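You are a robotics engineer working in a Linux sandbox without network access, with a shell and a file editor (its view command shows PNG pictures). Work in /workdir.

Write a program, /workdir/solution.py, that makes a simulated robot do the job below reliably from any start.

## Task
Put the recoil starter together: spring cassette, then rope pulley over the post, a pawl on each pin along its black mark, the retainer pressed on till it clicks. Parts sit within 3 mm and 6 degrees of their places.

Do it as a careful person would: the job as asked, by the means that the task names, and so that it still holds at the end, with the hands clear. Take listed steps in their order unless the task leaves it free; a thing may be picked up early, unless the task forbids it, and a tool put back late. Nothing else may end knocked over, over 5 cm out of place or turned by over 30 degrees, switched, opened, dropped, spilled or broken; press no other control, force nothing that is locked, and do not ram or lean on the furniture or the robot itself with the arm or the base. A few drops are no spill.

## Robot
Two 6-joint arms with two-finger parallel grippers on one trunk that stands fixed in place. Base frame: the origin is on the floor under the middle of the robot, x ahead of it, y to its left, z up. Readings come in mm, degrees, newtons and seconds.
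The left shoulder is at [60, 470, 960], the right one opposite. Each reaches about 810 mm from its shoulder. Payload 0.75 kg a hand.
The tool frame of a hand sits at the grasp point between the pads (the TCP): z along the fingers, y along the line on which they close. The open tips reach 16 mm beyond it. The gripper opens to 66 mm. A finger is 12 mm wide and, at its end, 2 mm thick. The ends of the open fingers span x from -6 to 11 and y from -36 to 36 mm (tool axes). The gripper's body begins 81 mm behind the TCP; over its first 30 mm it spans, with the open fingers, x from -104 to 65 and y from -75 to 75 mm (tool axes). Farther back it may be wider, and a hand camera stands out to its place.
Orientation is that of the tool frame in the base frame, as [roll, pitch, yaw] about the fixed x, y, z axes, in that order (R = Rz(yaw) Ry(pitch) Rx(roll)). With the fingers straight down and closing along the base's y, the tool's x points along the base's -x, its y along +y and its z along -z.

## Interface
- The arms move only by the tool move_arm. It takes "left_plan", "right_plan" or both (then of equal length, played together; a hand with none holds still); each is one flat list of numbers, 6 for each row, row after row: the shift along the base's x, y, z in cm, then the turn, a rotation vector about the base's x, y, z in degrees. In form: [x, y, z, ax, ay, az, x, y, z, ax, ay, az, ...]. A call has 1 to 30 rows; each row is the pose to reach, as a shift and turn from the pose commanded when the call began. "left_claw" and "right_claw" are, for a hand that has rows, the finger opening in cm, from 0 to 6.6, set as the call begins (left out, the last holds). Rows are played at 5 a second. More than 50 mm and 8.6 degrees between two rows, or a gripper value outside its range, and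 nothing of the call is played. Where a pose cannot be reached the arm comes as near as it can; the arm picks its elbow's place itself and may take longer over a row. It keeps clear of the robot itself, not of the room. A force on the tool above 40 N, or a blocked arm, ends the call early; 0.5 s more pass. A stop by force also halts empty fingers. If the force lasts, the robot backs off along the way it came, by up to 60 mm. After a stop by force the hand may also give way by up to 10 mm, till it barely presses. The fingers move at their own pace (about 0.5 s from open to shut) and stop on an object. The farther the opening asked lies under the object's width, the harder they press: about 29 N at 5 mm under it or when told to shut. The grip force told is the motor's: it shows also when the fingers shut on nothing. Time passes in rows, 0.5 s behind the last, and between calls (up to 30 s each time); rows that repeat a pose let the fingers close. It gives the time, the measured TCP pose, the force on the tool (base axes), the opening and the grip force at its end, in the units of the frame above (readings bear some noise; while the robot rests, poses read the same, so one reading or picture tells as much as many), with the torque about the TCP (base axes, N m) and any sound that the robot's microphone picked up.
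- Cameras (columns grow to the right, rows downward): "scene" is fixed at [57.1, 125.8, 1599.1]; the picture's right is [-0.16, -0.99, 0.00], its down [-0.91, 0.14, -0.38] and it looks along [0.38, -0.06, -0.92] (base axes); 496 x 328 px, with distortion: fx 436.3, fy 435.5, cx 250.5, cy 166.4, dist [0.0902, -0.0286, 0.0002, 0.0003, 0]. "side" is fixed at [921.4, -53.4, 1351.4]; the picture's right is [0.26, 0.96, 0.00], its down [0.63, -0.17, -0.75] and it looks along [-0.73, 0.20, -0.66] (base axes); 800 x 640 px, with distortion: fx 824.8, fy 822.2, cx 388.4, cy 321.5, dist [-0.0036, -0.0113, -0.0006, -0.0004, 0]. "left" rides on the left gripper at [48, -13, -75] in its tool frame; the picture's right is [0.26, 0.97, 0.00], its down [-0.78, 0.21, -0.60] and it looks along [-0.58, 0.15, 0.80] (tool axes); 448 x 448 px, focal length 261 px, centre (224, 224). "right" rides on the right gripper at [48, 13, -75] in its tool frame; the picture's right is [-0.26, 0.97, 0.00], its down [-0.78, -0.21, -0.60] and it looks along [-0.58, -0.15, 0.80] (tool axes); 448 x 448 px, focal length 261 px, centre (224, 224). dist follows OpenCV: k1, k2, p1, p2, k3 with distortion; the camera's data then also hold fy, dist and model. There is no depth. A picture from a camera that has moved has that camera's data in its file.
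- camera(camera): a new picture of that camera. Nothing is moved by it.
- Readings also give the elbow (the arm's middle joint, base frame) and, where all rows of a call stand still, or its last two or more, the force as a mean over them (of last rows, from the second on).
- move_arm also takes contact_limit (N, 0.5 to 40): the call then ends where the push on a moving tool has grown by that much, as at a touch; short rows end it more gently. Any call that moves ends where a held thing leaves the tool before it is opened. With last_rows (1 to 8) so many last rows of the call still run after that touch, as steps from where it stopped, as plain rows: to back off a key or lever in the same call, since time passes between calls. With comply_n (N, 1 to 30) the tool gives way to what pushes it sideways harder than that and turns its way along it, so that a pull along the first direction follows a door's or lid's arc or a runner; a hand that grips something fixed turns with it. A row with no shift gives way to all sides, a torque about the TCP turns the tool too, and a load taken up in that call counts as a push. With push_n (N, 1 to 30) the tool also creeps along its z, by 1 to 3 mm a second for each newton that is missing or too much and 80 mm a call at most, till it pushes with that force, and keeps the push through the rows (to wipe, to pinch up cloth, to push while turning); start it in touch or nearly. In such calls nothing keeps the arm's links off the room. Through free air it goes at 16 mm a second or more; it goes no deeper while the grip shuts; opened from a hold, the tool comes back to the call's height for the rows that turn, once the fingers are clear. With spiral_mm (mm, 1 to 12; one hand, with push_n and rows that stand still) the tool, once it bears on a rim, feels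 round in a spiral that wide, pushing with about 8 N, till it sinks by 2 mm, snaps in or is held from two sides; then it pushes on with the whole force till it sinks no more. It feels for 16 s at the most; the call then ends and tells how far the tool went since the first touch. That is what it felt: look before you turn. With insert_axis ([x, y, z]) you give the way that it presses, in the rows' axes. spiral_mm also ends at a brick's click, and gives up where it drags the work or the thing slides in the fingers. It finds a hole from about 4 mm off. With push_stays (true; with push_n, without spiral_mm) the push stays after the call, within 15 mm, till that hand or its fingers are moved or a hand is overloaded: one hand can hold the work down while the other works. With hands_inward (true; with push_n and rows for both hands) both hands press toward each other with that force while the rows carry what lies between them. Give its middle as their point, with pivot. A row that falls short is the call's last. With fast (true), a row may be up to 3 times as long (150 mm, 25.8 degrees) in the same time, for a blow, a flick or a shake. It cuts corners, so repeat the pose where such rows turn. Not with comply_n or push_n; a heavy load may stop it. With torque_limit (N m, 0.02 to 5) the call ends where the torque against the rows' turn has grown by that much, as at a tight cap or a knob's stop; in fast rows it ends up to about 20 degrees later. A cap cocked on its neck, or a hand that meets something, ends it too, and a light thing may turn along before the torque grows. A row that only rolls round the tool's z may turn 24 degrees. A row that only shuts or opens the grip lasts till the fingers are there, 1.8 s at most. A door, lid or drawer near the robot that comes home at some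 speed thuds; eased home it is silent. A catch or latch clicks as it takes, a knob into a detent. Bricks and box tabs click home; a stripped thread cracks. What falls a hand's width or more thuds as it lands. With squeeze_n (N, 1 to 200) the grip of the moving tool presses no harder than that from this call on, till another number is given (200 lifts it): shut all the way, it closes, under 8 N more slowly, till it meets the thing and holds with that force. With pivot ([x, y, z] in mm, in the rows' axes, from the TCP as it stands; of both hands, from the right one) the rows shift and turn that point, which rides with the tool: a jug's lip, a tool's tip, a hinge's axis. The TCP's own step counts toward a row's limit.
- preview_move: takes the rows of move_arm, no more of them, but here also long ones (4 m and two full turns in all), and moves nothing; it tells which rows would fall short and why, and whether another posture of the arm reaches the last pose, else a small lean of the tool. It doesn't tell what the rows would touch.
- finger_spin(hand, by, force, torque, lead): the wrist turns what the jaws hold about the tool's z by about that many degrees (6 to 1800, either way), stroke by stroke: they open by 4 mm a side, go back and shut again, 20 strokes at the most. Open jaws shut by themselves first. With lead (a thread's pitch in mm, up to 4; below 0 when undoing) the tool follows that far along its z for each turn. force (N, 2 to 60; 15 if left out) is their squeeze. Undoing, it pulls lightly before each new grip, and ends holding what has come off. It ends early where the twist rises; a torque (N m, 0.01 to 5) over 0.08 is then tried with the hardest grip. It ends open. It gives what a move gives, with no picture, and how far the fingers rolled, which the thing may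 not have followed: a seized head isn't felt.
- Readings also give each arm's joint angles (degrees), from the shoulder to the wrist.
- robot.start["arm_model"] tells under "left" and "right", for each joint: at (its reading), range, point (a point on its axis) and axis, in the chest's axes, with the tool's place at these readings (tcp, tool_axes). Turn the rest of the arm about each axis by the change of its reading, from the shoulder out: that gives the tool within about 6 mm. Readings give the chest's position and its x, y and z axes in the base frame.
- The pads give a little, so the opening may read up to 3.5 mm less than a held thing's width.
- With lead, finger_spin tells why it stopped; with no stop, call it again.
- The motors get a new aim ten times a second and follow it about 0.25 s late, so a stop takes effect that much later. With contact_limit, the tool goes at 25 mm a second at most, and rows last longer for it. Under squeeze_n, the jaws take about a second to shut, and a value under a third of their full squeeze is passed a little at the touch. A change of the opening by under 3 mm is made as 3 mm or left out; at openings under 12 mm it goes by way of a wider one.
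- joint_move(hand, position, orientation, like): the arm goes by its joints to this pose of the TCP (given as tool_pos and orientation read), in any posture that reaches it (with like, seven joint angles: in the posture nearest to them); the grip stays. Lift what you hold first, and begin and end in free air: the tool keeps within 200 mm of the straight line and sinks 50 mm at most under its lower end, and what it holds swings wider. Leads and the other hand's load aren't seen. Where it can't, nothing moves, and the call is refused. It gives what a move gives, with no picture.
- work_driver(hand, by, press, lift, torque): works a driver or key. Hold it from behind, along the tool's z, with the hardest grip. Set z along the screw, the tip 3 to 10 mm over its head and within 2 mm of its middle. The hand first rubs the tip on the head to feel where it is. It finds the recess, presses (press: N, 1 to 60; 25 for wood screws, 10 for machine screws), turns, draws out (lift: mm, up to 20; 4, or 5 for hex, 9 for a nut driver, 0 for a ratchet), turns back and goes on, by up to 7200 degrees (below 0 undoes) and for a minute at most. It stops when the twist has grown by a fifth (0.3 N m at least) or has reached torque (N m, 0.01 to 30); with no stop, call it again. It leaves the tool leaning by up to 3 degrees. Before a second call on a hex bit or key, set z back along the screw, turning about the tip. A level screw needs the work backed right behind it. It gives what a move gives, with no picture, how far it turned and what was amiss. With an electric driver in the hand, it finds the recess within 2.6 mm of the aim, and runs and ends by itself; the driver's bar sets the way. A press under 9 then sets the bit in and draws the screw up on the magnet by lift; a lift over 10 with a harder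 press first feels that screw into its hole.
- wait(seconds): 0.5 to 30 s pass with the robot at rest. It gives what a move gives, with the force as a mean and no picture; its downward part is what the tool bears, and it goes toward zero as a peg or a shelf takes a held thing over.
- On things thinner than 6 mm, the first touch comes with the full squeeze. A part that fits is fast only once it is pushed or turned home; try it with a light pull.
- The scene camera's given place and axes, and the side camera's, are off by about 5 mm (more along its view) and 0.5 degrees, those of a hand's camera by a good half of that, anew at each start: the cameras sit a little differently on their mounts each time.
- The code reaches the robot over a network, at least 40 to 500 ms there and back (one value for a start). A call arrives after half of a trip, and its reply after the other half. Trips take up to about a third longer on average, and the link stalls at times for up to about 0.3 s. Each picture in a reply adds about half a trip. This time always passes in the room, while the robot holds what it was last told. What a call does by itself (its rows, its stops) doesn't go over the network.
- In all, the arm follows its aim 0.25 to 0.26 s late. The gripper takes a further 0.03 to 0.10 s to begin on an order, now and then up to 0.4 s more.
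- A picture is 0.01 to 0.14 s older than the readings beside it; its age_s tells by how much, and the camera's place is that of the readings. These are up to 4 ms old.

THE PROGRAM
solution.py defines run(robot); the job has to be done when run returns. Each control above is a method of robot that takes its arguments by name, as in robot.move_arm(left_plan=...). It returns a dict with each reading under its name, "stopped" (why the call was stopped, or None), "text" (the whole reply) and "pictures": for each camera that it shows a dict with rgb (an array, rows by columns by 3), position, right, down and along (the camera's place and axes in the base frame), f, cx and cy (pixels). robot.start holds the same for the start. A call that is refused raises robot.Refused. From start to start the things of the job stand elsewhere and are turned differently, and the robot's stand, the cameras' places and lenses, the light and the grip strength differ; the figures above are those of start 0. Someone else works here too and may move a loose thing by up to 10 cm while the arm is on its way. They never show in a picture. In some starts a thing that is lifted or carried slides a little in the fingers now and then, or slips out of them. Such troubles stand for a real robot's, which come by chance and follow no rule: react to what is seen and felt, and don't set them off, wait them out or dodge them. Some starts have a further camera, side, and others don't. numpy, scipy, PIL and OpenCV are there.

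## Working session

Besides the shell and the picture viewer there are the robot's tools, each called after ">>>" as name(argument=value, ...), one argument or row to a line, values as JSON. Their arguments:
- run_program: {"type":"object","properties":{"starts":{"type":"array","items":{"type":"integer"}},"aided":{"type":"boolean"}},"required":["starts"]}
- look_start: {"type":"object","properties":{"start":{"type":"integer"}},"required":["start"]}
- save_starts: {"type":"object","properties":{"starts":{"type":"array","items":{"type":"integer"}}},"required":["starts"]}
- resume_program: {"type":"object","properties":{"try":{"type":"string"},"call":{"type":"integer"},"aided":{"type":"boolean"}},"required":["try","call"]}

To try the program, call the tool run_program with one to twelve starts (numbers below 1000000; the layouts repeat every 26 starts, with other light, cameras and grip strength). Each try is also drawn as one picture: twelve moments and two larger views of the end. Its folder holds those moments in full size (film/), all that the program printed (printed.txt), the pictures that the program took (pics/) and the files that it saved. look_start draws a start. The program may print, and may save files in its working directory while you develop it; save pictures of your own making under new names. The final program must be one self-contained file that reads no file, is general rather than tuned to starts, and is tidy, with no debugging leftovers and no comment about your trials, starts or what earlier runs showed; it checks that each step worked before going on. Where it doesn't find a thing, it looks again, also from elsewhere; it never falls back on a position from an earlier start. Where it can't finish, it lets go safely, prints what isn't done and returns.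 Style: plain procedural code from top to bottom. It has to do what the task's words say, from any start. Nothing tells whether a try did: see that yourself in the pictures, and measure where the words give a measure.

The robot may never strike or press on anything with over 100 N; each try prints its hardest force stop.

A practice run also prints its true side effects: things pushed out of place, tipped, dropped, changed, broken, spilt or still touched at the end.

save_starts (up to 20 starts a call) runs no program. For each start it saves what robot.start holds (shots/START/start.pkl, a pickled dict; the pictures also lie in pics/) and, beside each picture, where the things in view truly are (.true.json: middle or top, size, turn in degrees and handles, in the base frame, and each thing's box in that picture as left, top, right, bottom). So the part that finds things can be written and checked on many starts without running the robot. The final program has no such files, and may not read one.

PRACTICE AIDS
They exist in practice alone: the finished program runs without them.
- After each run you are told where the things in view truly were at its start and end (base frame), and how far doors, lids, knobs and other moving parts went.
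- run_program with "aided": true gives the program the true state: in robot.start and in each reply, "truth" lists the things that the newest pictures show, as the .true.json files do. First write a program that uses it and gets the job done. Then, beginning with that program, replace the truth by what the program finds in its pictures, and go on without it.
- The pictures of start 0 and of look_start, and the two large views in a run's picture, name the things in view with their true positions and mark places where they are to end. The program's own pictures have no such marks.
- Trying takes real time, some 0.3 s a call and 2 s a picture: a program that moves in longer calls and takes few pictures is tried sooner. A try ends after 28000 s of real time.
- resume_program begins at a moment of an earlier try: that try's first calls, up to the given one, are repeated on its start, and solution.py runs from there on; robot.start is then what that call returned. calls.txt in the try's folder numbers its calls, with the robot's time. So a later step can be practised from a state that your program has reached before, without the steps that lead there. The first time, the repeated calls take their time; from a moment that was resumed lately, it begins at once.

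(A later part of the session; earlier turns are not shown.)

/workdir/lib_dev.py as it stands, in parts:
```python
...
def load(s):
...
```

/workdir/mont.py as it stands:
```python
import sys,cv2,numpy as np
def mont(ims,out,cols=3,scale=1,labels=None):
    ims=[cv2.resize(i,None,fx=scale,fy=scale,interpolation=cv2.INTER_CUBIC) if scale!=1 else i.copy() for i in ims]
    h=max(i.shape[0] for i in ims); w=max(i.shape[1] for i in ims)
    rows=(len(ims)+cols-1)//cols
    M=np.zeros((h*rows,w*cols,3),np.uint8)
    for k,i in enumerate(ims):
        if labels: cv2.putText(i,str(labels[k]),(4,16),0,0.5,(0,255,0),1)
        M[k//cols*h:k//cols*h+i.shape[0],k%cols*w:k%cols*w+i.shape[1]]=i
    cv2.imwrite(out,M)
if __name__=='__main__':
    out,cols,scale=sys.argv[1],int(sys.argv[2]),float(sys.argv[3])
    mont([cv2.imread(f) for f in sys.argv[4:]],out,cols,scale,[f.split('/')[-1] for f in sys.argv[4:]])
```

View /workdir/pics/m.png

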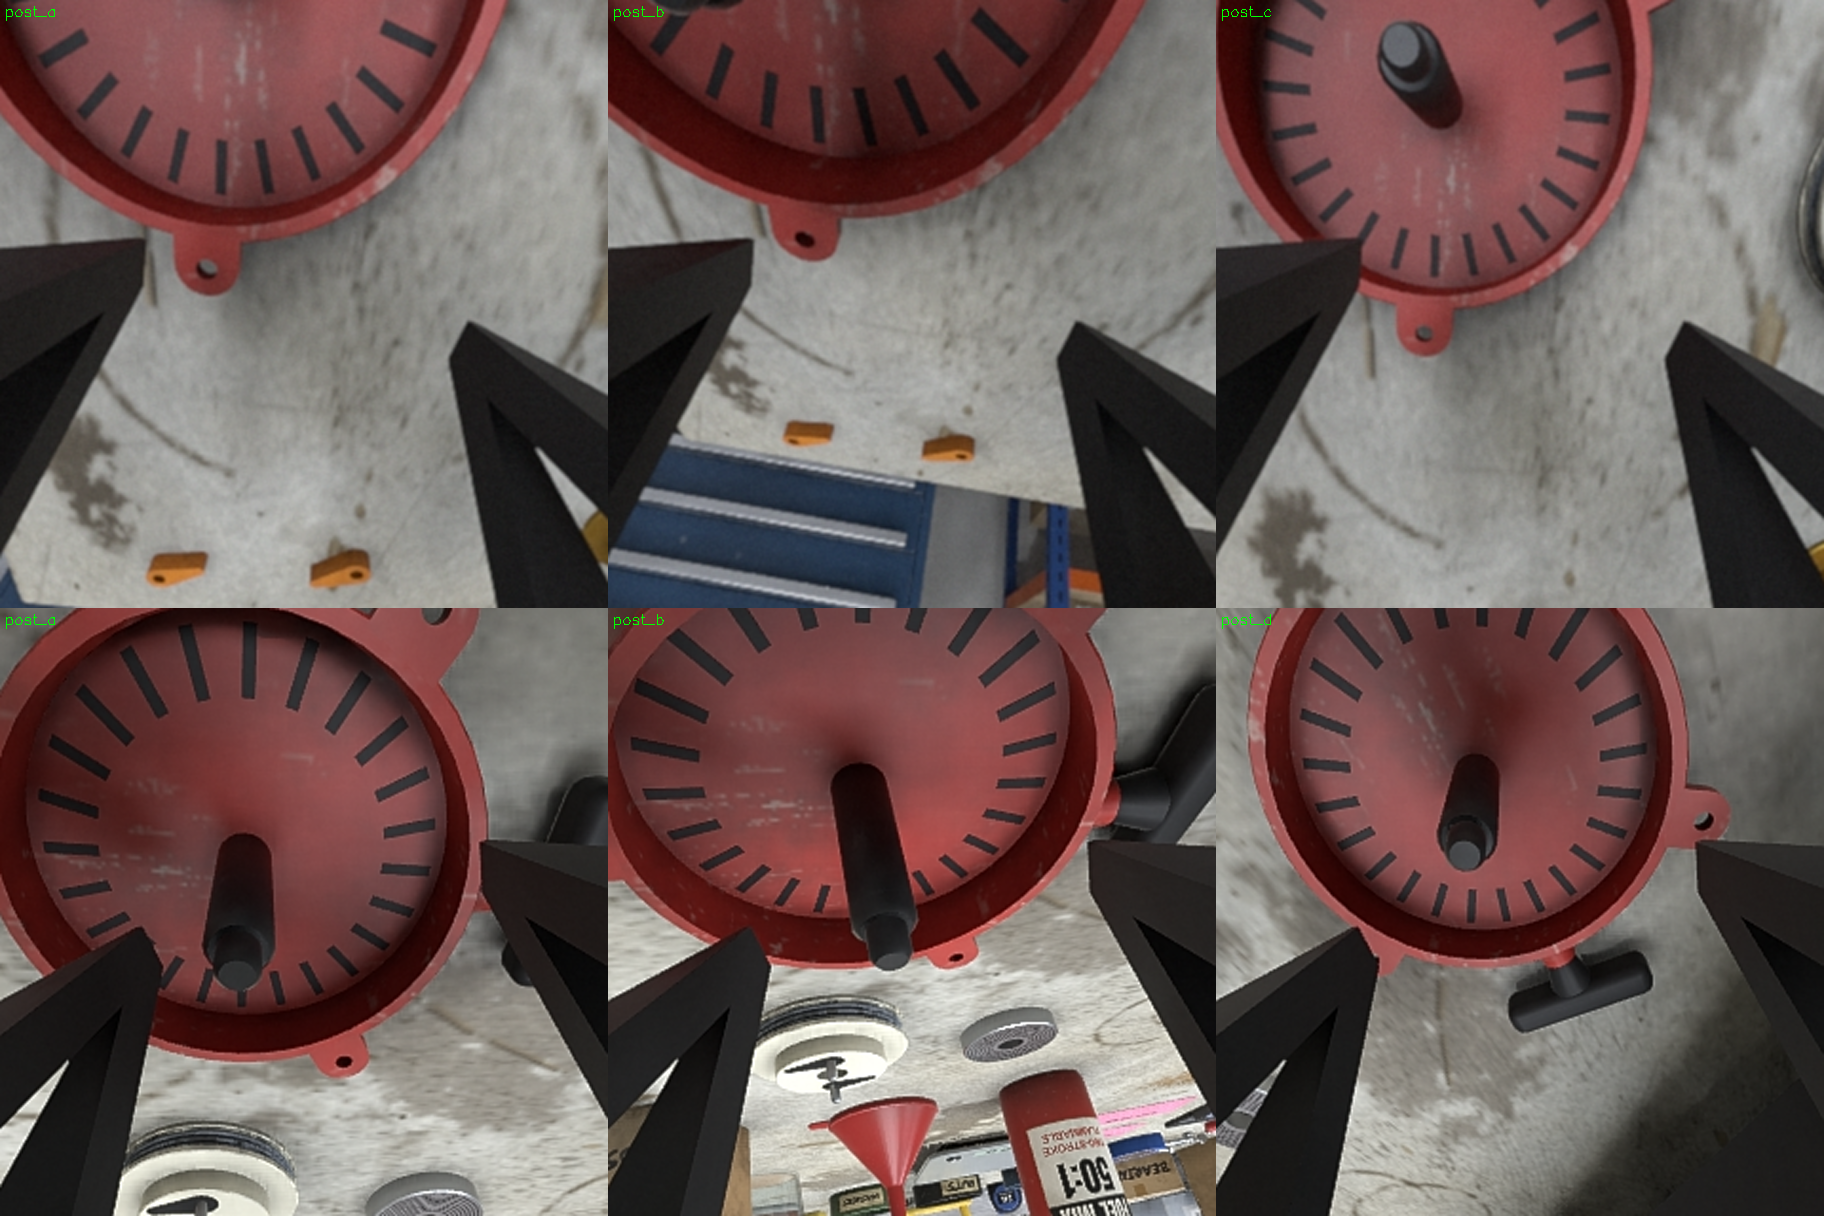

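```bash
cd /workdir; cat > vis_dev.py <<'E'
import numpy as np, cv2
from scipy.spatial.transform import Rotation as Rot
LUM,RED,WARM=0,1,2
ALL,NEAR,FAR=0,1,-1
def edge(xy,out,z,ch,sign,side=ALL,tag=0):
    n=len(xy); o=np.ones(n)
    # columns: point(3), tangent(3), outward(3), channel, sign, side, tag
    return np.c_[xy,z*o,-out[:,1],out[:,0],0*o,out,0*o,ch*o,sign*o,side*o,tag*o]
def circle(r,n,c=(0,0)):
    a=(np.arange(n)+.5)*2*np.pi/n; u=np.c_[np.cos(a),np.sin(a)]
    return np.array(c)+r*u,u
def drop(r1,r2,L,c=(0,0),ang=0,n=(16,12,7)):
    b=np.arccos((r1-r2)/L)
    a1=b+(np.arange(n[0])+.5)/n[0]*(2*np.pi-2*b); a2=-b+(np.arange(n[2])+.5)/n[2]*2*b
    t=(np.arange(n[1])+.5)/n[1]
    a=np.r_[a1,a2,[b]*n[1],[-b]*n[1]]; s=np.r_[0*a1,0*a2+1,t,t]
    u=np.c_[np.cos(a+ang),np.sin(a+ang)]
    return np.array(c)+np.outer(s*L,[np.cos(ang),np.sin(ang)])+(r1+(r2-r1)*s)[:,None]*u,u
def limbs(c,r,z0,z1,eye,ch,sign,n=8,tag=0):
    d=eye[:2]-c; D=np.hypot(*d); a0=np.arctan2(d[1],d[0]); b=np.arccos(min(1,r/D)); rows=[]
    for a in (a0+b,a0-b):
        u=np.array([np.cos(a),np.sin(a)])
        for z in np.linspace(z0,z1,n): rows.append([*(c+r*u),z,0,0,1,*u,0,ch,sign,ALL,tag])
    return np.array(rows)
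DIM={'housing':dict(Ro=56,Ri=52,H=24,F=3,v0=37,v1=48,vw=1.3,vph=0,Rp=6,Hp=46,Rs=3.9,Rb=56,Lr=65,Lh=2.7,Lz=24,ph=0),
 'pulley':dict(Rf=38,Hf=15,Rh=25,H=24,Ri=6.8,pr=16,m1=6.3,m2=3,mL=18,ma=110,pin=2.5,Hpin=32),
 'pawl':dict(r1=6,r2=3,L=18,H=9,Ri=3.1,r1b=6,r2b=3),
 'retainer':dict(Rf=20,Hf=2.5,Rb=10,H=14,Ri=4.3,Rf0=20),
 'cassette':dict(R=26,H=10,Ri=7,r0=10,dr=2,w=.3,R0=26)}
def model(name,eye,d=None):
    d=d or DIM[name]; g=type('o',(),d); O=np.zeros(2)
    if name=='housing':
        E=[edge(*circle(g.Ro,72),g.H,RED,-1,FAR,1),edge(*circle(g.Ro,72),g.H,LUM,0,NEAR,2),edge(*circle(g.Ri,72),g.H,LUM,1,FAR,3),edge(*circle(g.Ri,72),g.H,LUM,0,NEAR,3)]
        for k in range(24):
            a=np.radians(k*15+g.vph); u=np.array([np.cos(a),np.sin(a)]); v=np.array([-u[1],u[0]])
            rr=np.array([.25,.5,.75,.25,.5,.75,0,1])*(g.v1-g.v0)+g.v0; ss=np.array([1,1,1,-1,-1,-1,0,0])
            out=np.outer(ss,v); out[6]=-u; out[7]=u
            E.append(edge(np.outer(rr,u)+np.outer(ss*g.vw,v),out,g.F,RED,1,ALL,4))
        for k in range(3):
            a=np.radians(-90+120*k+g.ph); E.append(edge(*circle(g.Lh,8,g.Lr*np.array([np.cos(a),np.sin(a)])),g.Lz,RED,1,FAR,7))
        E+=[limbs(O,g.Rp,g.F+3,42,eye,RED,1,12,5),edge(*circle(g.Rp,16),g.F,RED,1,NEAR,6),edge(*circle(g.Rs,16),55,LUM,0,ALL,8)]
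        return np.vstack(E),[(0,0,-g.Ri+1,0,g.H),(0,0,g.Rp+1,g.F,55)]
    if name=='pulley':
        E=[edge(*circle(g.Rf,60),g.Hf,LUM,0,ALL,1),edge(*circle(g.Rh,48),g.H,LUM,-1,ALL,2),edge(*circle(g.Ri,20),g.H,LUM,1,ALL,3)]; S=[(0,0,g.Rh+.5,0,g.H-.5)]
        for s in (0,1):
            c=np.array([g.pr*(1-2*s),0]); E.append(edge(*drop(g.m1,g.m2,g.mL,c,np.radians(g.ma+180*s)),g.H,LUM,1,ALL,4)); S.append((*c,g.pin+.7,g.H,g.Hpin+.5))
        return np.vstack(E),S
    if name=='pawl':
        o=drop(g.r1,g.r2,g.L); b=drop(g.r1b,g.r2b,g.L)
        return np.vstack([edge(*o,g.H,WARM,-1,FAR,1),edge(*o,g.H,LUM,-1,NEAR,2),edge(*b,0,WARM,-1,NEAR,3),edge(*circle(g.Ri,16),g.H,LUM,1,ALL,4)]),[]
    if name=='retainer':
        return np.vstack([edge(*circle(g.Rf,56),g.Hf,WARM,-1,FAR,1),edge(*circle(g.Rf,56),g.Hf,LUM,-1,NEAR,2),edge(*circle(g.Rf0,56),0,WARM,-1,NEAR,3),edge(*circle(g.Rb,32),g.H,LUM,0,ALL,4),edge(*circle(g.Ri,20),g.H,LUM,1,ALL,5),limbs(O,g.Rb,g.Hf+2,g.H-2,eye,LUM,1,5,6),edge(*circle(g.Rb,32),g.Hf,LUM,1,NEAR,7)]),[(0,0,g.Rb+.5,0,g.H-.5)]
    if name=='cassette':
        E=[edge(*circle(g.R,60),g.H,LUM,0,FAR,1),edge(*circle(g.R0,60),0,LUM,0,NEAR,2),edge(*circle(g.Ri,24),g.H,LUM,1,ALL,3)]
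        for k in range(8):
            for s in (-1,1): E.append(edge(*circle(g.r0+k*g.dr+s*g.w,24),g.H,LUM,s,ALL,4))
        return np.vstack(E),[]
def visible(E,solids,eye):
    P=E[:,:3]; v=eye-P; facing=(v*E[:,6:9]).sum(1)/np.linalg.norm(v,axis=1)
    ok=(E[:,11]==0)|((E[:,11]==1)&(facing>0.15))|((E[:,11]==-1)&(facing<-0.03))
    for cx,cy,r,z0,z1 in solids:
        Q=P[:,:2]-[cx,cy]; below=P[:,2]<z1-.6; w=v[:,:2]/v[:,2:]
        if r<0: ok&=~(below&(np.hypot(*Q.T)<-r+2)&(np.hypot(*(Q+w*(z1-P[:,2:])).T)>-r)); continue
        t=np.clip(-(Q*w).sum(1)/((w*w).sum(1)+1e-9),np.maximum(z0-P[:,2],0),np.maximum(z1-P[:,2],0))
        ok&=~(below&(np.hypot(*(Q+w*t[:,None]).T)<r)&(np.hypot(*Q.T)>r+.01))
    return ok
def channels(rgb):
    x=(rgb.astype(np.float32)/255)**2.2
    r,g,b=x[...,0],x[...,1],x[...,2]
    return [x.mean(2),r-(g+b)/2,r-b]
def cam_of(p):
    R=np.c_[p['right'],p['down'],p['along']]; u,s,vt=np.linalg.svd(R); T=np.eye(4); T[:3,:3]=u@vt; T[:3,3]=p['position']; return T
def proj(p,X): return X[:,:2]/X[:,2:]*p['f']+[p['cx']-.5,p['cy']-.5]
def tf(T,P): return P@T[:3,:3].T+T[:3,3]
def pose(xyz,yaw=0):
    T=np.eye(4); T[:3,:3]=Rot.from_euler('z',yaw,degrees=True).as_matrix(); T[:3,3]=xyz; return T
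def dT(x):
    T=np.eye(4); T[:3,:3]=Rot.from_rotvec(x[:3]).as_matrix(); T[:3,3]=x[3:]; return T
inv=np.linalg.inv
def imgeo(p,T,E):
    X=tf(T,E[:,:3]); uv=proj(p,X); t=proj(p,X+.01*E[:,3:6]@T[:3,:3].T)-uv; o=proj(p,X+.01*E[:,6:9]@T[:3,:3].T)-uv
    n=np.c_[-t[:,1],t[:,0]]; n/=np.linalg.norm(n,axis=1)[:,None]+1e-12; n*=np.where((n*o).sum(1)<0,-1,1)[:,None]
    return X,uv,n
def measure(p,C,E,uv,n,rng,mask):
    s=np.arange(-rng-1,rng+1.01,.5); t=np.c_[-n[:,1],n[:,0]]
    prof=np.zeros((len(E),len(s)),np.float32); lum=prof.copy()
    for k in (-.7,0,.7):
        G=(uv[:,None]+n[:,None]*s[None,:,None]+k*t[:,None]).astype(np.float32)
        V=np.stack([cv2.remap(c,G[...,0],G[...,1],cv2.INTER_CUBIC) for c in C]); prof+=V[E[:,9].astype(int),np.arange(len(E))]/3; lum+=V[0]/3
    g=(prof[:,2:]-prof[:,:-2]); s=s[1:-1]; g=np.where(E[:,10:11]==0,np.abs(g),g*E[:,10:11])
    rel=g/(lum.mean(1,keepdims=True)+.01)
    peak=(g[:,1:-1]>=g[:,2:])&(g[:,1:-1]>g[:,:-2])
    sc=np.where(peak,np.sqrt(np.maximum(rel[:,1:-1],0))*np.exp(-.5*(s[1:-1]/rng)**2),0); k=sc.argmax(1)+1; i=np.arange(len(E))
    a,b,c=g[i,k-1],g[i,k],g[i,k+1]; off=s[k]+.25*(a-c)/np.minimum(a-2*b+c,-1e-9)
    st=np.where(sc.max(1)>0,rel[i,k],0)
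    return off,st
def usable(p,T,E,S,mask):
    eye=inv(T)[:3,3]; ok=visible(E,S,eye); X,uv,n=imgeo(p,T,E)
    ok&=(X[:,2]>20)&(uv>4).all(1)&(uv<443).all(1); ij=np.clip(np.round(uv).astype(int),0,447)
    if mask is not None: ok&=~mask[ij[:,1],ij[:,0]]
    return ok,X,uv,n
def fit(p,name,T,mask=None,ranges=(6,4,3,2,2,1.5,1.5),sig=(4,20),d=None,tags=None):
    C=p.setdefault('C',channels(p['rgb'])); T0=T.copy()
    for rng in ranges:
        E,S=model(name,inv(T)[:3,3],d); ok,X,uv,n=usable(p,T,E,S,mask)
        if tags is not None: ok&=np.isin(E[:,12],tags)
        if ok.sum()<12: return T,0,0
        E,X,uv,n=E[ok],X[ok],uv[ok],n[ok]; off,st=measure(p,C,E,uv,n,rng,mask)
        gX=np.c_[n*p['f']/X[:,2:],-(n*X[:,:2]).sum(1)*p['f']/X[:,2]**2]@T[:3,:3]; J=np.c_[np.cross(E[:,:3],gX),gX]
        D=inv(T0)@T; x0=np.r_[Rot.from_matrix(D[:3,:3]).as_rotvec(),D[:3,3]]; Pr=np.diag(np.r_[[np.radians(sig[0])**-2]*3,[sig[1]**-2.]*3])*(rng*.4)**2
        x=np.zeros(6); w0=np.clip(st/.15,0,1)*(st>.03)
        for it in range(6):
            w=w0/(1+((off-J@x)/(rng*.25))**2)**(1 if it<3 else 2); x=np.linalg.solve((J*w[:,None]).T@J+Pr,J.T@(w*off)-Pr@x0)
        T=T@dT(x)
    return T,float(((np.abs(off-J@x)<.7)&(st>.03)).mean()),len(E)
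def draw(p,name,T,im,z=1,mask=None,d=None,col=(0,255,0)):
    E,S=model(name,inv(T)[:3,3],d); ok,X,uv,n=usable(p,T,E,S,mask)
    for u in uv[ok]: cv2.circle(im,tuple(np.round(((u+.5)*z-.5)*16).astype(int)),12,col,-1,cv2.LINE_AA,4)
def finger_mask(h):
    m=np.zeros((448,448),np.uint8)
    A=np.array([[0,158],[150,141],[152,180],[0,448]]); B=np.array([[448,255],[320,186],[302,215],[345,448],[448,448]])
    for Q in (A,B):
        if h=='right': Q=np.c_[448-Q[:,0],Q[:,1]]
        cv2.fillPoly(m,[Q],1)
    return cv2.dilate(m,np.ones((9,9),np.uint8))>0
def coarse(p,name,T,mask,span=30,step=2,yaws=(0,),tags=None):
    C=p.setdefault('C',channels(p['rgb'])); L=cv2.GaussianBlur(C[0],(0,0),4)+.01
    G=np.stack([np.stack([cv2.Sobel(cv2.GaussianBlur(c,(0,0),1.6),cv2.CV_32F,*k)/8/L for k in ((1,0),(0,1))],-1) for c in C]); G/=np.sqrt((G**2).sum(-1,keepdims=True)+.04**2)
    if mask is not None: G[:,mask]=0
    best=(-9,None)
    for y in yaws:
        Ty=T@pose([0,0,0],y); E,S=model(name,inv(Ty)[:3,3]); ok=visible(E,S,inv(Ty)[:3,3])
        if tags is not None: ok&=np.isin(E[:,12],tags)
        E=E[ok]; X,uv,n=imgeo(p,Ty,E); a=np.arange(-span,span+.1,step)
        for dx in a:
            D=np.c_[0*a+dx,a,0*a]@Ty[:3,:3].T; U=np.round(proj(p,(X[None]+D[:,None]).reshape(-1,3))).astype(int).clip(0,447).reshape(len(a),-1,2)
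            s=(G[E[:,9].astype(int),U[...,1],U[...,0]]*n).sum(-1); s=np.where(E[:,10]==0,np.abs(s)*.5,s*E[:,10]).mean(1); k=s.argmax()
            if s[k]>best[0]: best=(s[k],Ty@pose([dx,a[k],0]))
    return best[1],best[0]
E
cat > calib1.py <<'E'
import pickle,numpy as np,cv2
from vis_dev import *
from mont import mont
def pics(run): return [e for e in pickle.load(open(f'runs/{run}/log.pkl','rb')) if e[0]=='pic']
NM={'starter housing':'housing','spring cassette':'cassette','rope pulley':'pulley','starter pawl':'pawl','retainer':'retainer'}
def truepose(t):
    n=NM[t['name']]; c=np.array(t['centre']); c[2]=702; T=pose(c,t['yaw'])
    if n=='housing': T=T@pose([0,-7.5,0])
    if n=='pawl': T=T@pose([0,7.5,0],-90)
    return n,T
if __name__=='__main__':
    A,B,C=pics('004_start10'),pics('006_start10'),pics('007_start11')
    ims=[];lab=[]
    for e,nm in ((A[0],'housing'),(C[13],'housing'),(B[6],'pulley'),(B[3],'retainer'),(B[8],'cassette'),(B[10],'pawl')):
        p=e[4]; W=cam_of(p); m=finger_mask(e[2])
        c=[truepose(t) for t in e[5] if NM.get(t['name'])==nm]; c.sort(key=lambda x:np.linalg.norm(x[1][:3,3]-W[:3,3]))
        T=inv(W)@c[0][1]; T1,s=coarse(p,nm,T,m,span=20,step=1.5,yaws={'pulley':range(0,180,8),'pawl':range(0,360,90)}.get(nm,(0,)),tags=[1,2,3] if nm=='cassette' else None)
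        T2,q,n=fit(p,nm,T1,m); D=inv(T)@T2
        print(nm,s,q,n,D[:3,3].round(1),Rot.from_matrix(D[:3,:3]).as_rotvec(degrees=True).round(1))
        u=proj(p,T2[None,:3,3]+T2[None,:3,2]*10)[0].astype(int); r=130 if nm=='housing' else 100 if nm=='pulley' else 75; z=600/(2*r)
        im=cv2.resize(p['rgb'][:,:,::-1],None,fx=z,fy=z,interpolation=cv2.INTER_CUBIC); draw(p,nm,T2,im,z,m)
        x0,y0=max(0,int((u[0]-r)*z)),max(0,int((u[1]-r)*z)); ims.append(im[y0:y0+600,x0:x0+600])
    mont(ims,'pics/m.png',3)
E
python3 calib1.py
```

```text
housing 0.31401376016900884 0.7533333333333333 300 [ -0.2 -12.9   5.1] [-3.3 -0.1 -3.1]
housing 0.3836115591630435 0.5738636363636364 352 [ -5.8 -19.4   0.3] [-4.2  2.2  3.5]
pulley 0.3491647063763466 0.46601941747572817 206 [ 4.8 -0.9  6.8] [ -7.2  -6.6 172.9]
retainer 0.3473714339261613 0.6390977443609023 133 [-0.1  2.5  8. ] [-0.1 -4.3  0. ]
cassette 0.48230678906093694 0.49780701754385964 456 [ 2.9 -3.3 -1.3] [-1.8 -4.7  0. ]
pawl 0.6580068324934829 0.7974683544303798 79 [14.3 -1.6 10.2] [ -2.2   4.2 178.5]
```

View /workdir/pics/m.png

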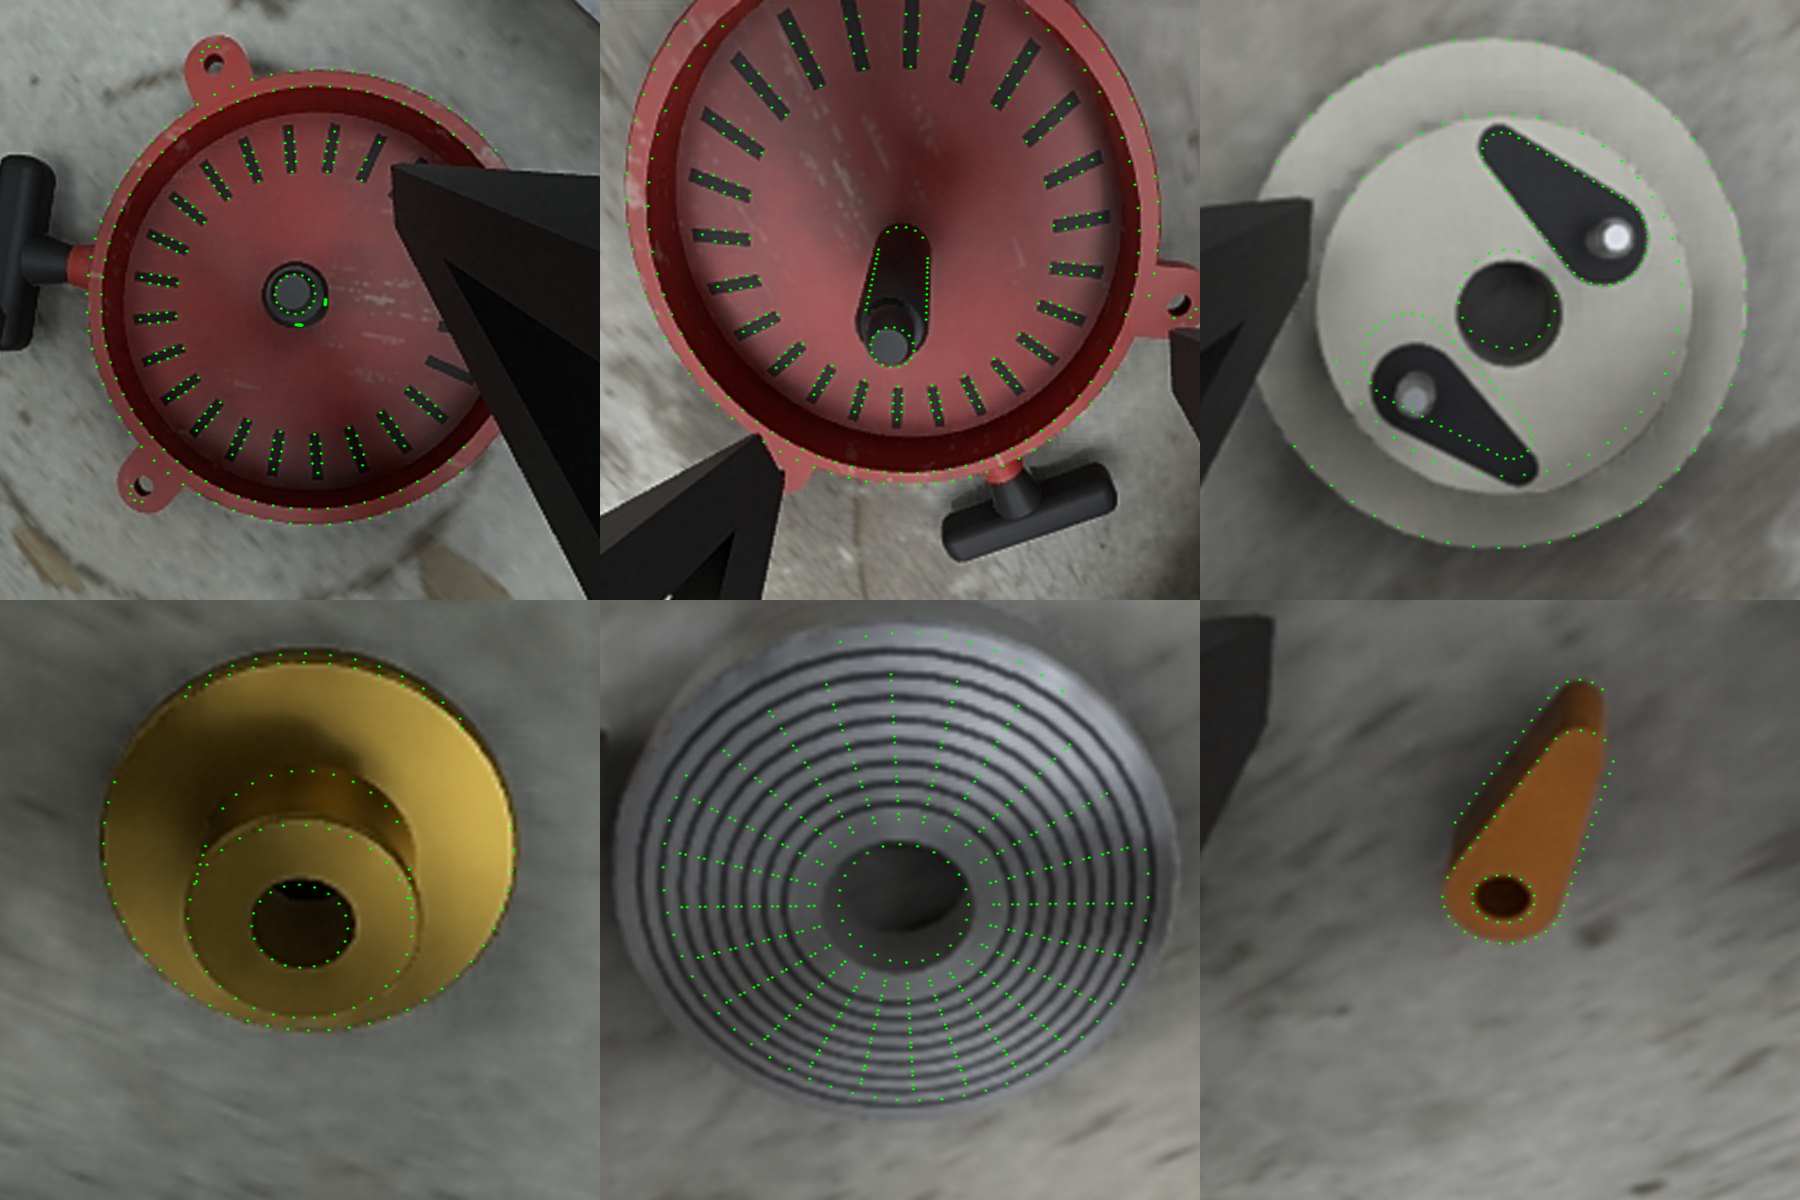

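```bash
cd /workdir; sed -i 's/T=T@pose(\[0,7.5,0\],-90)/T=T@pose([0,-7.5,0],90)/' calib1.py
cat > calib2.py <<'E'
import sys,json,os
from calib1 import *
from scipy.optimize import least_squares
A,B,C=pics('004_start10'),pics('006_start10'),pics('007_start11')
DIM['pulley'].update(Rh=27,pr=18,Rf=37,Ri=7.3,m1=6.3,m2=2.7,mL=19,ma=112)
DIM['cassette'].update(r0=10.4,dr=1.88,Ri=7.5)
DIM['pawl'].update(r2=2.5,L=18.5,r2b=2.5,Ri=3)
DIM['retainer'].update(Hf=3,Ri=4.5)
DIM['housing'].update(Lr=63,v0=36.5)
V={'housing':(A[:4]+C[11:17]+[C[3],C[9],C[0]],['Ri','H','v0','v1','vw','vph','Rp','Rs','Lr','Lh','Lz','ph']),
 'pulley':(A[8:12]+B[5:8],['Hf','Rh','Ri','pr','m1','m2','mL','ma']),
 'retainer':(A[4:8]+B[3:5],['Hf','Rb','H','Ri','Rf0']),
 'cassette':(B[8:10]+A[15:17]+A[12:15],['R','R0','Ri','r0','w','H']),
 'pawl':(B[10:13]+A[15:17],['r1','r2','H','Ri','r1b','r2b'])}
def ba(nm,views,keys,rngs=(4,3,2,2,1.5,1.5)):
    d=DIM[nm]
    for rng in rngs:
        obs=[]
        for v in views:
            p,m,T=v; eye=inv(T)[:3,3]; E,S=model(nm,eye); ok,X,uv,n=usable(p,T,E,S,m); off,st=measure(p,p['C'],E[ok],uv[ok],n[ok],rng,m)
            obs.append((eye,ok,uv[ok]+off[:,None]*n[ok],n[ok],np.sqrt(np.clip(st/.15,0,1))*(st>.03),E[ok,12]))
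        def res(x):
            dd=dict(d,**dict(zip(keys,x))); r=[]
            for i,((p,m,T),(eye,ok,t,n,w,_)) in enumerate(zip(views,obs)):
                E,_=model(nm,eye,dd); r.append(w*((proj(p,tf(T@dT(x[len(keys)+6*i:][:6]),E[ok,:3]))-t)*n).sum(1))
            return np.concatenate(r)
        s=least_squares(res,np.r_[[d[k] for k in keys],np.zeros(6*len(views))],loss='cauchy',f_scale=rng*.2,max_nfev=8,x_scale=np.r_[np.ones(len(keys)),np.tile([.02]*3+[1]*3,len(views))]) if nm=='housing' else least_squares(lambda x:np.r_[res(x),x[len(keys):][2::6]],np.r_[[d[k] for k in keys],np.zeros(6*len(views))],loss='cauchy',f_scale=rng*.2,max_nfev=12,x_scale=np.r_[np.ones(len(keys)),np.tile([.02]*3+[1]*3,len(views))])
        d.update({k:round(float(v),2) for k,v in zip(keys,s.x)})
        for i,v in enumerate(views): v[2]=v[2]@dT(s.x[len(keys)+6*i:][:6])
    tg=np.concatenate([o[5] for o in obs]); r=s.fun[:len(tg)]
    print(nm,d); print('  tag: median,mad',{int(t):(round(np.median(r[tg==t]),2),round(np.median(np.abs(r[tg==t])),2)) for t in np.unique(tg)})
if __name__=='__main__':
  for nm in sys.argv[1:]:
    es,keys=V[nm]; views=[]
    for e in es:
        p=e[4]; W=cam_of(p); m=finger_mask(e[2])
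        c=[truepose(t) for t in e[5] if NM.get(t['name'])==nm]; c.sort(key=lambda x:np.linalg.norm(x[1][:3,3]-W[:3,3]-100*W[:3,2]))
        T=inv(W)@c[0][1]; T1,s=coarse(p,nm,T,m,span=24,step=1.5,yaws={'pulley':range(-12,13,4),'housing':(-6,-3,0,3,6)}.get(nm,(0,)),tags=[1,2,3] if nm=='cassette' else None)
        T2,q,n=fit(p,nm,T1,m); D=inv(T)@T2
        print(e[1],round(s,2),round(q,2),n,D[:3,3].round(1),Rot.from_matrix(D[:3,:3]).as_rotvec(degrees=True).round(1))
        if q>.45: views.append([p,m,T2])
    ba(nm,views,keys)
E
sed -i "s/{int(t):(round(np.median(r\[tg==t\]),2),round(np.median(np.abs(r\[tg==t\])),2))/{int(t):(float(round(np.median(r[tg==t]),2)),float(round(np.median(np.abs(r[tg==t])),2)))/" calib2.py
export OMP_NUM_THREADS=1; (python3 calib2.py housing > h.txt &  python3 calib2.py pulley retainer cassette pawl; wait; cat h.txt)
```

```text
pulley_-35_0 0.64 0.47 217 [4.8 1.1 2.6] [ 5.   1.3 -1.5]
pulley_0_-80 0.52 0.49 209 [ 0.3  4.  12.8] [ 2.   1.3 -1.9]
pulley_0_0 0.55 0.46 213 [4.5 1.3 5.3] [ 1.4 -3.8 -3.8]
pulley_0_80 0.62 0.51 216 [ 5.6 -7.3 10.7] [-0.7 -1.6 -3.4]
pul_a 0.38 0.39 196 [ 0.6 -2.7  5. ] [ 0.4  3.  -7.1]
pul_c 0.58 0.42 204 [2.9 1.  3.5] [ 4.3  3.8 -1.1]
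pul_d 0.46 0.36 210 [ 0.7 -2.2  4.9] [ 1.8  0.8 -3.2]
pulley {'Rf': 37, 'Hf': 14.85, 'Rh': 25.34, 'H': 24, 'Ri': 7.22, 'pr': 16.19, 'm1': 6.27, 'm2': 2.87, 'mL': 17.98, 'ma': 101.93, 'pin': 2.5, 'Hpin': 32}
  tag: median,mad {1: (-0.0, 0.16), 2: (0.0, 0.24), 3: (-0.0, 0.06), 4: (0.0, 0.05)}
ret_-35_0 0.61 0.85 99 [7.4 2.1 8.4] [ 0.5 -4.2 -0. ]
ret_0_-80 0.45 0.83 144 [16.4 11.6 12.6] [ 0.4 -2.9  0. ]
ret_0_0 0.76 0.71 145 [-0.5  4.3  8.8] [ 0.5 -3.1  0. ]
ret_0_80 0.69 0.73 143 [ 2.4 -8.2 12. ] [-0.2 -4.5 -0. ]
ret_a 0.34 0.65 130 [-0.   2.2  7.7] [-1.9 -2.9 -0. ]
ret_b 0.62 0.77 135 [-7.4  0.9  6.1] [-2.  -3.6 -0. ]
retainer {'Rf': 20, 'Hf': 0.06, 'Rb': 10.43, 'H': 11.05, 'Ri': 4.72, 'Rf0': 19.94}
  tag: median,mad {1: (-0.05, 0.14), 2: (0.02, 0.08), 3: (-0.01, 0.07), 4: (0.12, 0.25), 5: (0.02, 0.12), 6: (-0.53, 0.55), 7: (-0.17, 0.18)}
cas_a 0.49 0.38 460 [ 2.9 -3.3  0.1] [-1.7  2.2 -0. ]
cas_b 0.47 0.44 463 [ 7.7 -6.3 -0.2] [-1.3 -1.4 -0. ]
pawl_0_-80 0.44 0.54 371 [-2.8 -4.5  3.6] [-0.5 -1.1  0. ]
pawl_0_0 0.5 0.53 418 [ 0.8 -2.8 -0.2] [-1.7  0.7  0. ]
cas_0_-80 0.55 0.51 462 [-8.3 -9.5 -0.9] [-1.6  1.8 -0. ]
cas_0_0 0.57 0.53 461 [ 4.3 -9.3 -3.2] [-1.1 -0.3  0. ]
cas_0_80 0.54 0.59 462 [-0.9  3.7 -0.7] [ 5.3 -0.9  0. ]
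cassette {'R': 23.47, 'H': 4.19, 'Ri': 7.14, 'r0': 8.79, 'dr': 1.88, 'w': 0.43, 'R0': 25.04}
  tag: median,mad {1: (-0.04, 0.35), 2: (0.0, 0.46), 3: (0.0, 0.3), 4: (-0.0, 0.15)}
pawl_a 0.83 0.99 81 [ 1.   1.6 10.4] [ 2.2  0.8 -0.1]
pawl_b 0.81 0.96 81 [ 3.4 -0.8  9.3] [1.6 1.2 0.1]
pawl_c 0.92 1.0 81 [-2.   1.5  9.5] [ 1.1  1.3 -0.9]
pawl_0_-80 0.93 1.0 80 [-2.5  0.6 13.3] [ 0.4 -0.1 -2. ]
pawl_0_0 0.94 1.0 80 [ 0.9  3.9 11.7] [3.6 0.3 0.2]
pawl {'r1': 6.02, 'r2': 2.44, 'L': 18.5, 'H': 9.31, 'Ri': 2.83, 'r1b': 6.21, 'r2b': 2.67}
  tag: median,mad {1: (-0.02, 0.08), 2: (0.01, 0.05), 3: (-0.02, 0.07), 4: (0.0, 0.09)}
housing_-35_0 0.59 0.75 300 [ -0.4 -12.8   5.4] [-0.6  0.2 -3.2]
housing_0_-80 0.59 0.54 328 [  6.  -14.8   3.2] [-3.6 -0.4 -4.4]
housing_0_0 0.49 0.59 294 [-2.  -8.5  5.2] [-3.4 -0.9 -4.4]
housing_0_80 0.33 0.44 326 [ -8.9 -23.    2.4] [0.8 0.6 2.9]
post_a 0.57 0.51 330 [ -3.8 -14.9   2.7] [-2.5 -0.   4.1]
post_b 0.44 0.43 297 [ -9.8 -10.5   0.1] [-3.1  2.5  4.6]
post_d 0.74 0.55 352 [ -5.9 -19.5   0.9] [-3.   2.7  3.8]
post_e 0.57 0.64 325 [ -2.7 -16.9   0.5] [-3.   2.7  3.6]
post_f 0.72 0.55 326 [ -3.7 -21.5   1.4] [-2.2  2.   3.3]
post_g 0.53 0.56 349 [ -1.1 -18.9   1.5] [-4.2  2.2  3.6]
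post_c 0.31 0.48 257 [ -3.4 -10.2  -2.7] [ 0.   0.1 -2.5]
far3 0.67 0.81 332 [ -0.5 -15.8  -9.1] [-3.4 -1.1 -2.7]
far 0.7 0.65 335 [ -8.2 -15.2  -4. ] [-4.5 -0.1 -3. ]
housing {'Ro': 56, 'Ri': 52.41, 'H': 21.11, 'F': 3, 'v0': 36.29, 'v1': 49.64, 'vw': 1.54, 'vph': -0.09, 'Rp': 7.02, 'Hp': 46, 'Rs': 3.34, 'Rb': 56, 'Lr': 63.65, 'Lh': 2.68, 'Lz': 21.01, 'ph': -0.07}
  tag: median,mad {1: (0.0, 0.24), 2: (0.0, 0.18), 3: (0.01, 0.08), 4: (-0.0, 0.07), 5: (0.01, 0.1), 6: (-0.03, 0.06), 7: (0.02, 0.1), 8: (-0.01, 0.22)}
```

```bash
cd /workdir; cat > calib3.py <<'E'
from calib2 import *
DIM['pulley'].update({'Rf': 37, 'Hf': 14.85, 'Rh': 25.5, 'H': 24, 'Ri': 7.22, 'pr': 16.19, 'm1': 6.27, 'm2': 2.87, 'mL': 17.98, 'ma': 101.93})
DIM['retainer'].update({'Rf': 20, 'Hf': 3, 'Rb': 10.4, 'H': 14, 'Ri': 4.7, 'Rf0': 20})
DIM['cassette'].update({'R': 26, 'H': 10, 'Ri': 7.6, 'r0': 10.2, 'dr': 2, 'w': 0.4, 'R0': 26})
DIM['pawl'].update({'r1': 6.0, 'r2': 2.5, 'L': 18.5, 'H': 9, 'Ri': 2.9, 'r1b': 6., 'r2b': 2.5})
V['retainer']=(A[5:8]+B[3:5],['Rb','H','Ri','Rf0'])
V['cassette']=(B[8:10]+A[15:17],['Ri','r0','w','dr'])
ims=[]
for nm in ('pulley','retainer','cassette'):
    es,keys=V[nm]; views=[]
    for e in es:
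        p=e[4]; W=cam_of(p); m=finger_mask(e[2])
        c=[truepose(t) for t in e[5] if NM.get(t['name'])==nm]; c.sort(key=lambda x:np.linalg.norm(x[1][:3,3]-W[:3,3]-100*W[:3,2]))
        T=inv(W)@c[0][1]; best=[]
        for dz in (-4,0,4,8,12):
            T1,s=coarse(p,nm,T@pose([0,0,dz]),m,span=24,step=1,yaws={'pulley':range(-8,9,4)}.get(nm,(0,)))
            T2,q,n=fit(p,nm,T1,m,ranges=(4,3,2,2,1.5,1.5,1.2)); best.append((q,s,T2))
        q,s,T2=max(best,key=lambda b:b[0]);D=inv(T)@T2
        print(e[1],round(s,2),round(q,2),n,D[:3,3].round(1),Rot.from_matrix(D[:3,:3]).as_rotvec(degrees=True).round(1))
        views.append([p,m,T2])
    ba(nm,views,keys,(2,1.5,1.5,1.2))
    for p,m,T2 in (views[:2] if nm=='cassette' else views[-3:-1] if nm=='pulley' else views[-2:]):
        u=proj(p,T2[None,:3,3]+T2[None,:3,2]*(20 if nm=='pulley' else 7))[0].astype(int); r=95 if nm=='pulley' else 75 if nm=='cassette' else 60; z=600/(2*r)
        im=cv2.resize(p['rgb'][:,:,::-1],None,fx=z,fy=z,interpolation=cv2.INTER_CUBIC); draw(p,nm,T2,im,z,m)
        x0,y0=max(0,int((u[0]-r)*z)),max(0,int((u[1]-r)*z)); ims.append(im[y0:y0+600,x0:x0+600])
mont(ims,'pics/m.png',3)
E
OMP_NUM_THREADS=1 python3 calib3.py
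```

```text
pulley_-35_0 0.38 0.96 214 [ 6.1 -2.1 10.5] [-1.2 -2.4  0.3]
pulley_0_-80 0.49 0.87 211 [ 1.7  2.8 12.9] [-0.9 -2.3  0.7]
pulley_0_0 0.75 0.93 211 [ 0.4 -3.4 12.2] [-0.  -2.1  0.7]
pulley_0_80 0.44 0.89 214 [ 5.7 -7.5 11. ] [-0.8 -1.3  0.5]
pul_a 0.45 0.88 199 [ 0.5 -2.2 10.8] [-0.2 -1.8  0.7]
pul_c 0.41 0.95 206 [ 4.7 -1.5 10.4] [-0.7 -2.3  0.4]
pul_d 0.69 0.89 208 [ 3.1 -5.2 10.7] [-0.5 -1.5  0.7]
pulley {'Rf': 37, 'Hf': 14.82, 'Rh': 25.26, 'H': 24, 'Ri': 7.22, 'pr': 16.17, 'm1': 6.27, 'm2': 2.87, 'mL': 17.98, 'ma': 101.9, 'pin': 2.5, 'Hpin': 32}
  tag: median,mad {1: (0.01, 0.16), 2: (0.0, 0.2), 3: (0.01, 0.07), 4: (0.0, 0.06)}
ret_0_-80 0.49 0.72 144 [13.3 10.5  7.9] [-0.1 -0.9  0. ]
ret_0_0 0.76 0.83 143 [-0.5  4.2  8.4] [ 1.3 -3.3  0. ]
ret_0_80 0.65 0.84 145 [ 2.3 -8.1 12.1] [-0.2 -3.8 -0. ]
ret_a 0.38 0.81 135 [-0.   2.5  7.5] [ 0.1 -3.5  0. ]
ret_b 0.64 0.87 135 [-7.6  1.5  6. ] [ 0.5 -2.9  0. ]
retainer {'Rf': 20, 'Hf': 3, 'Rb': 10.51, 'H': 13.79, 'Ri': 4.73, 'Rf0': 18.87}
  tag: median,mad {1: (-0.03, 0.16), 2: (-0.05, 0.13), 3: (0.05, 0.3), 4: (0.16, 0.3), 5: (0.06, 0.13), 6: (-0.25, 0.28), 7: (-0.18, 0.18)}
cas_a 0.17 0.78 448 [ 0.7 -2.4  2.1] [-1.8  1.2  0. ]
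cas_b 0.24 0.84 464 [ 3.9 -1.2  3.8] [-1.4  0.4 -0. ]
pawl_0_-80 0.21 0.72 363 [-1.3 -3.1  7.6] [2.9 4.1 0. ]
pawl_0_0 0.17 0.88 414 [ 1.  -2.8 -0.4] [-1.5  1.7 -0. ]
cassette {'R': 26, 'H': 10, 'Ri': 7.96, 'r0': 9.78, 'dr': 2.08, 'w': 0.46, 'R0': 26}
  tag: median,mad {1: (0.04, 0.1), 2: (0.0, 0.19), 3: (0.0, 0.06), 4: (0.0, 0.09)}
```

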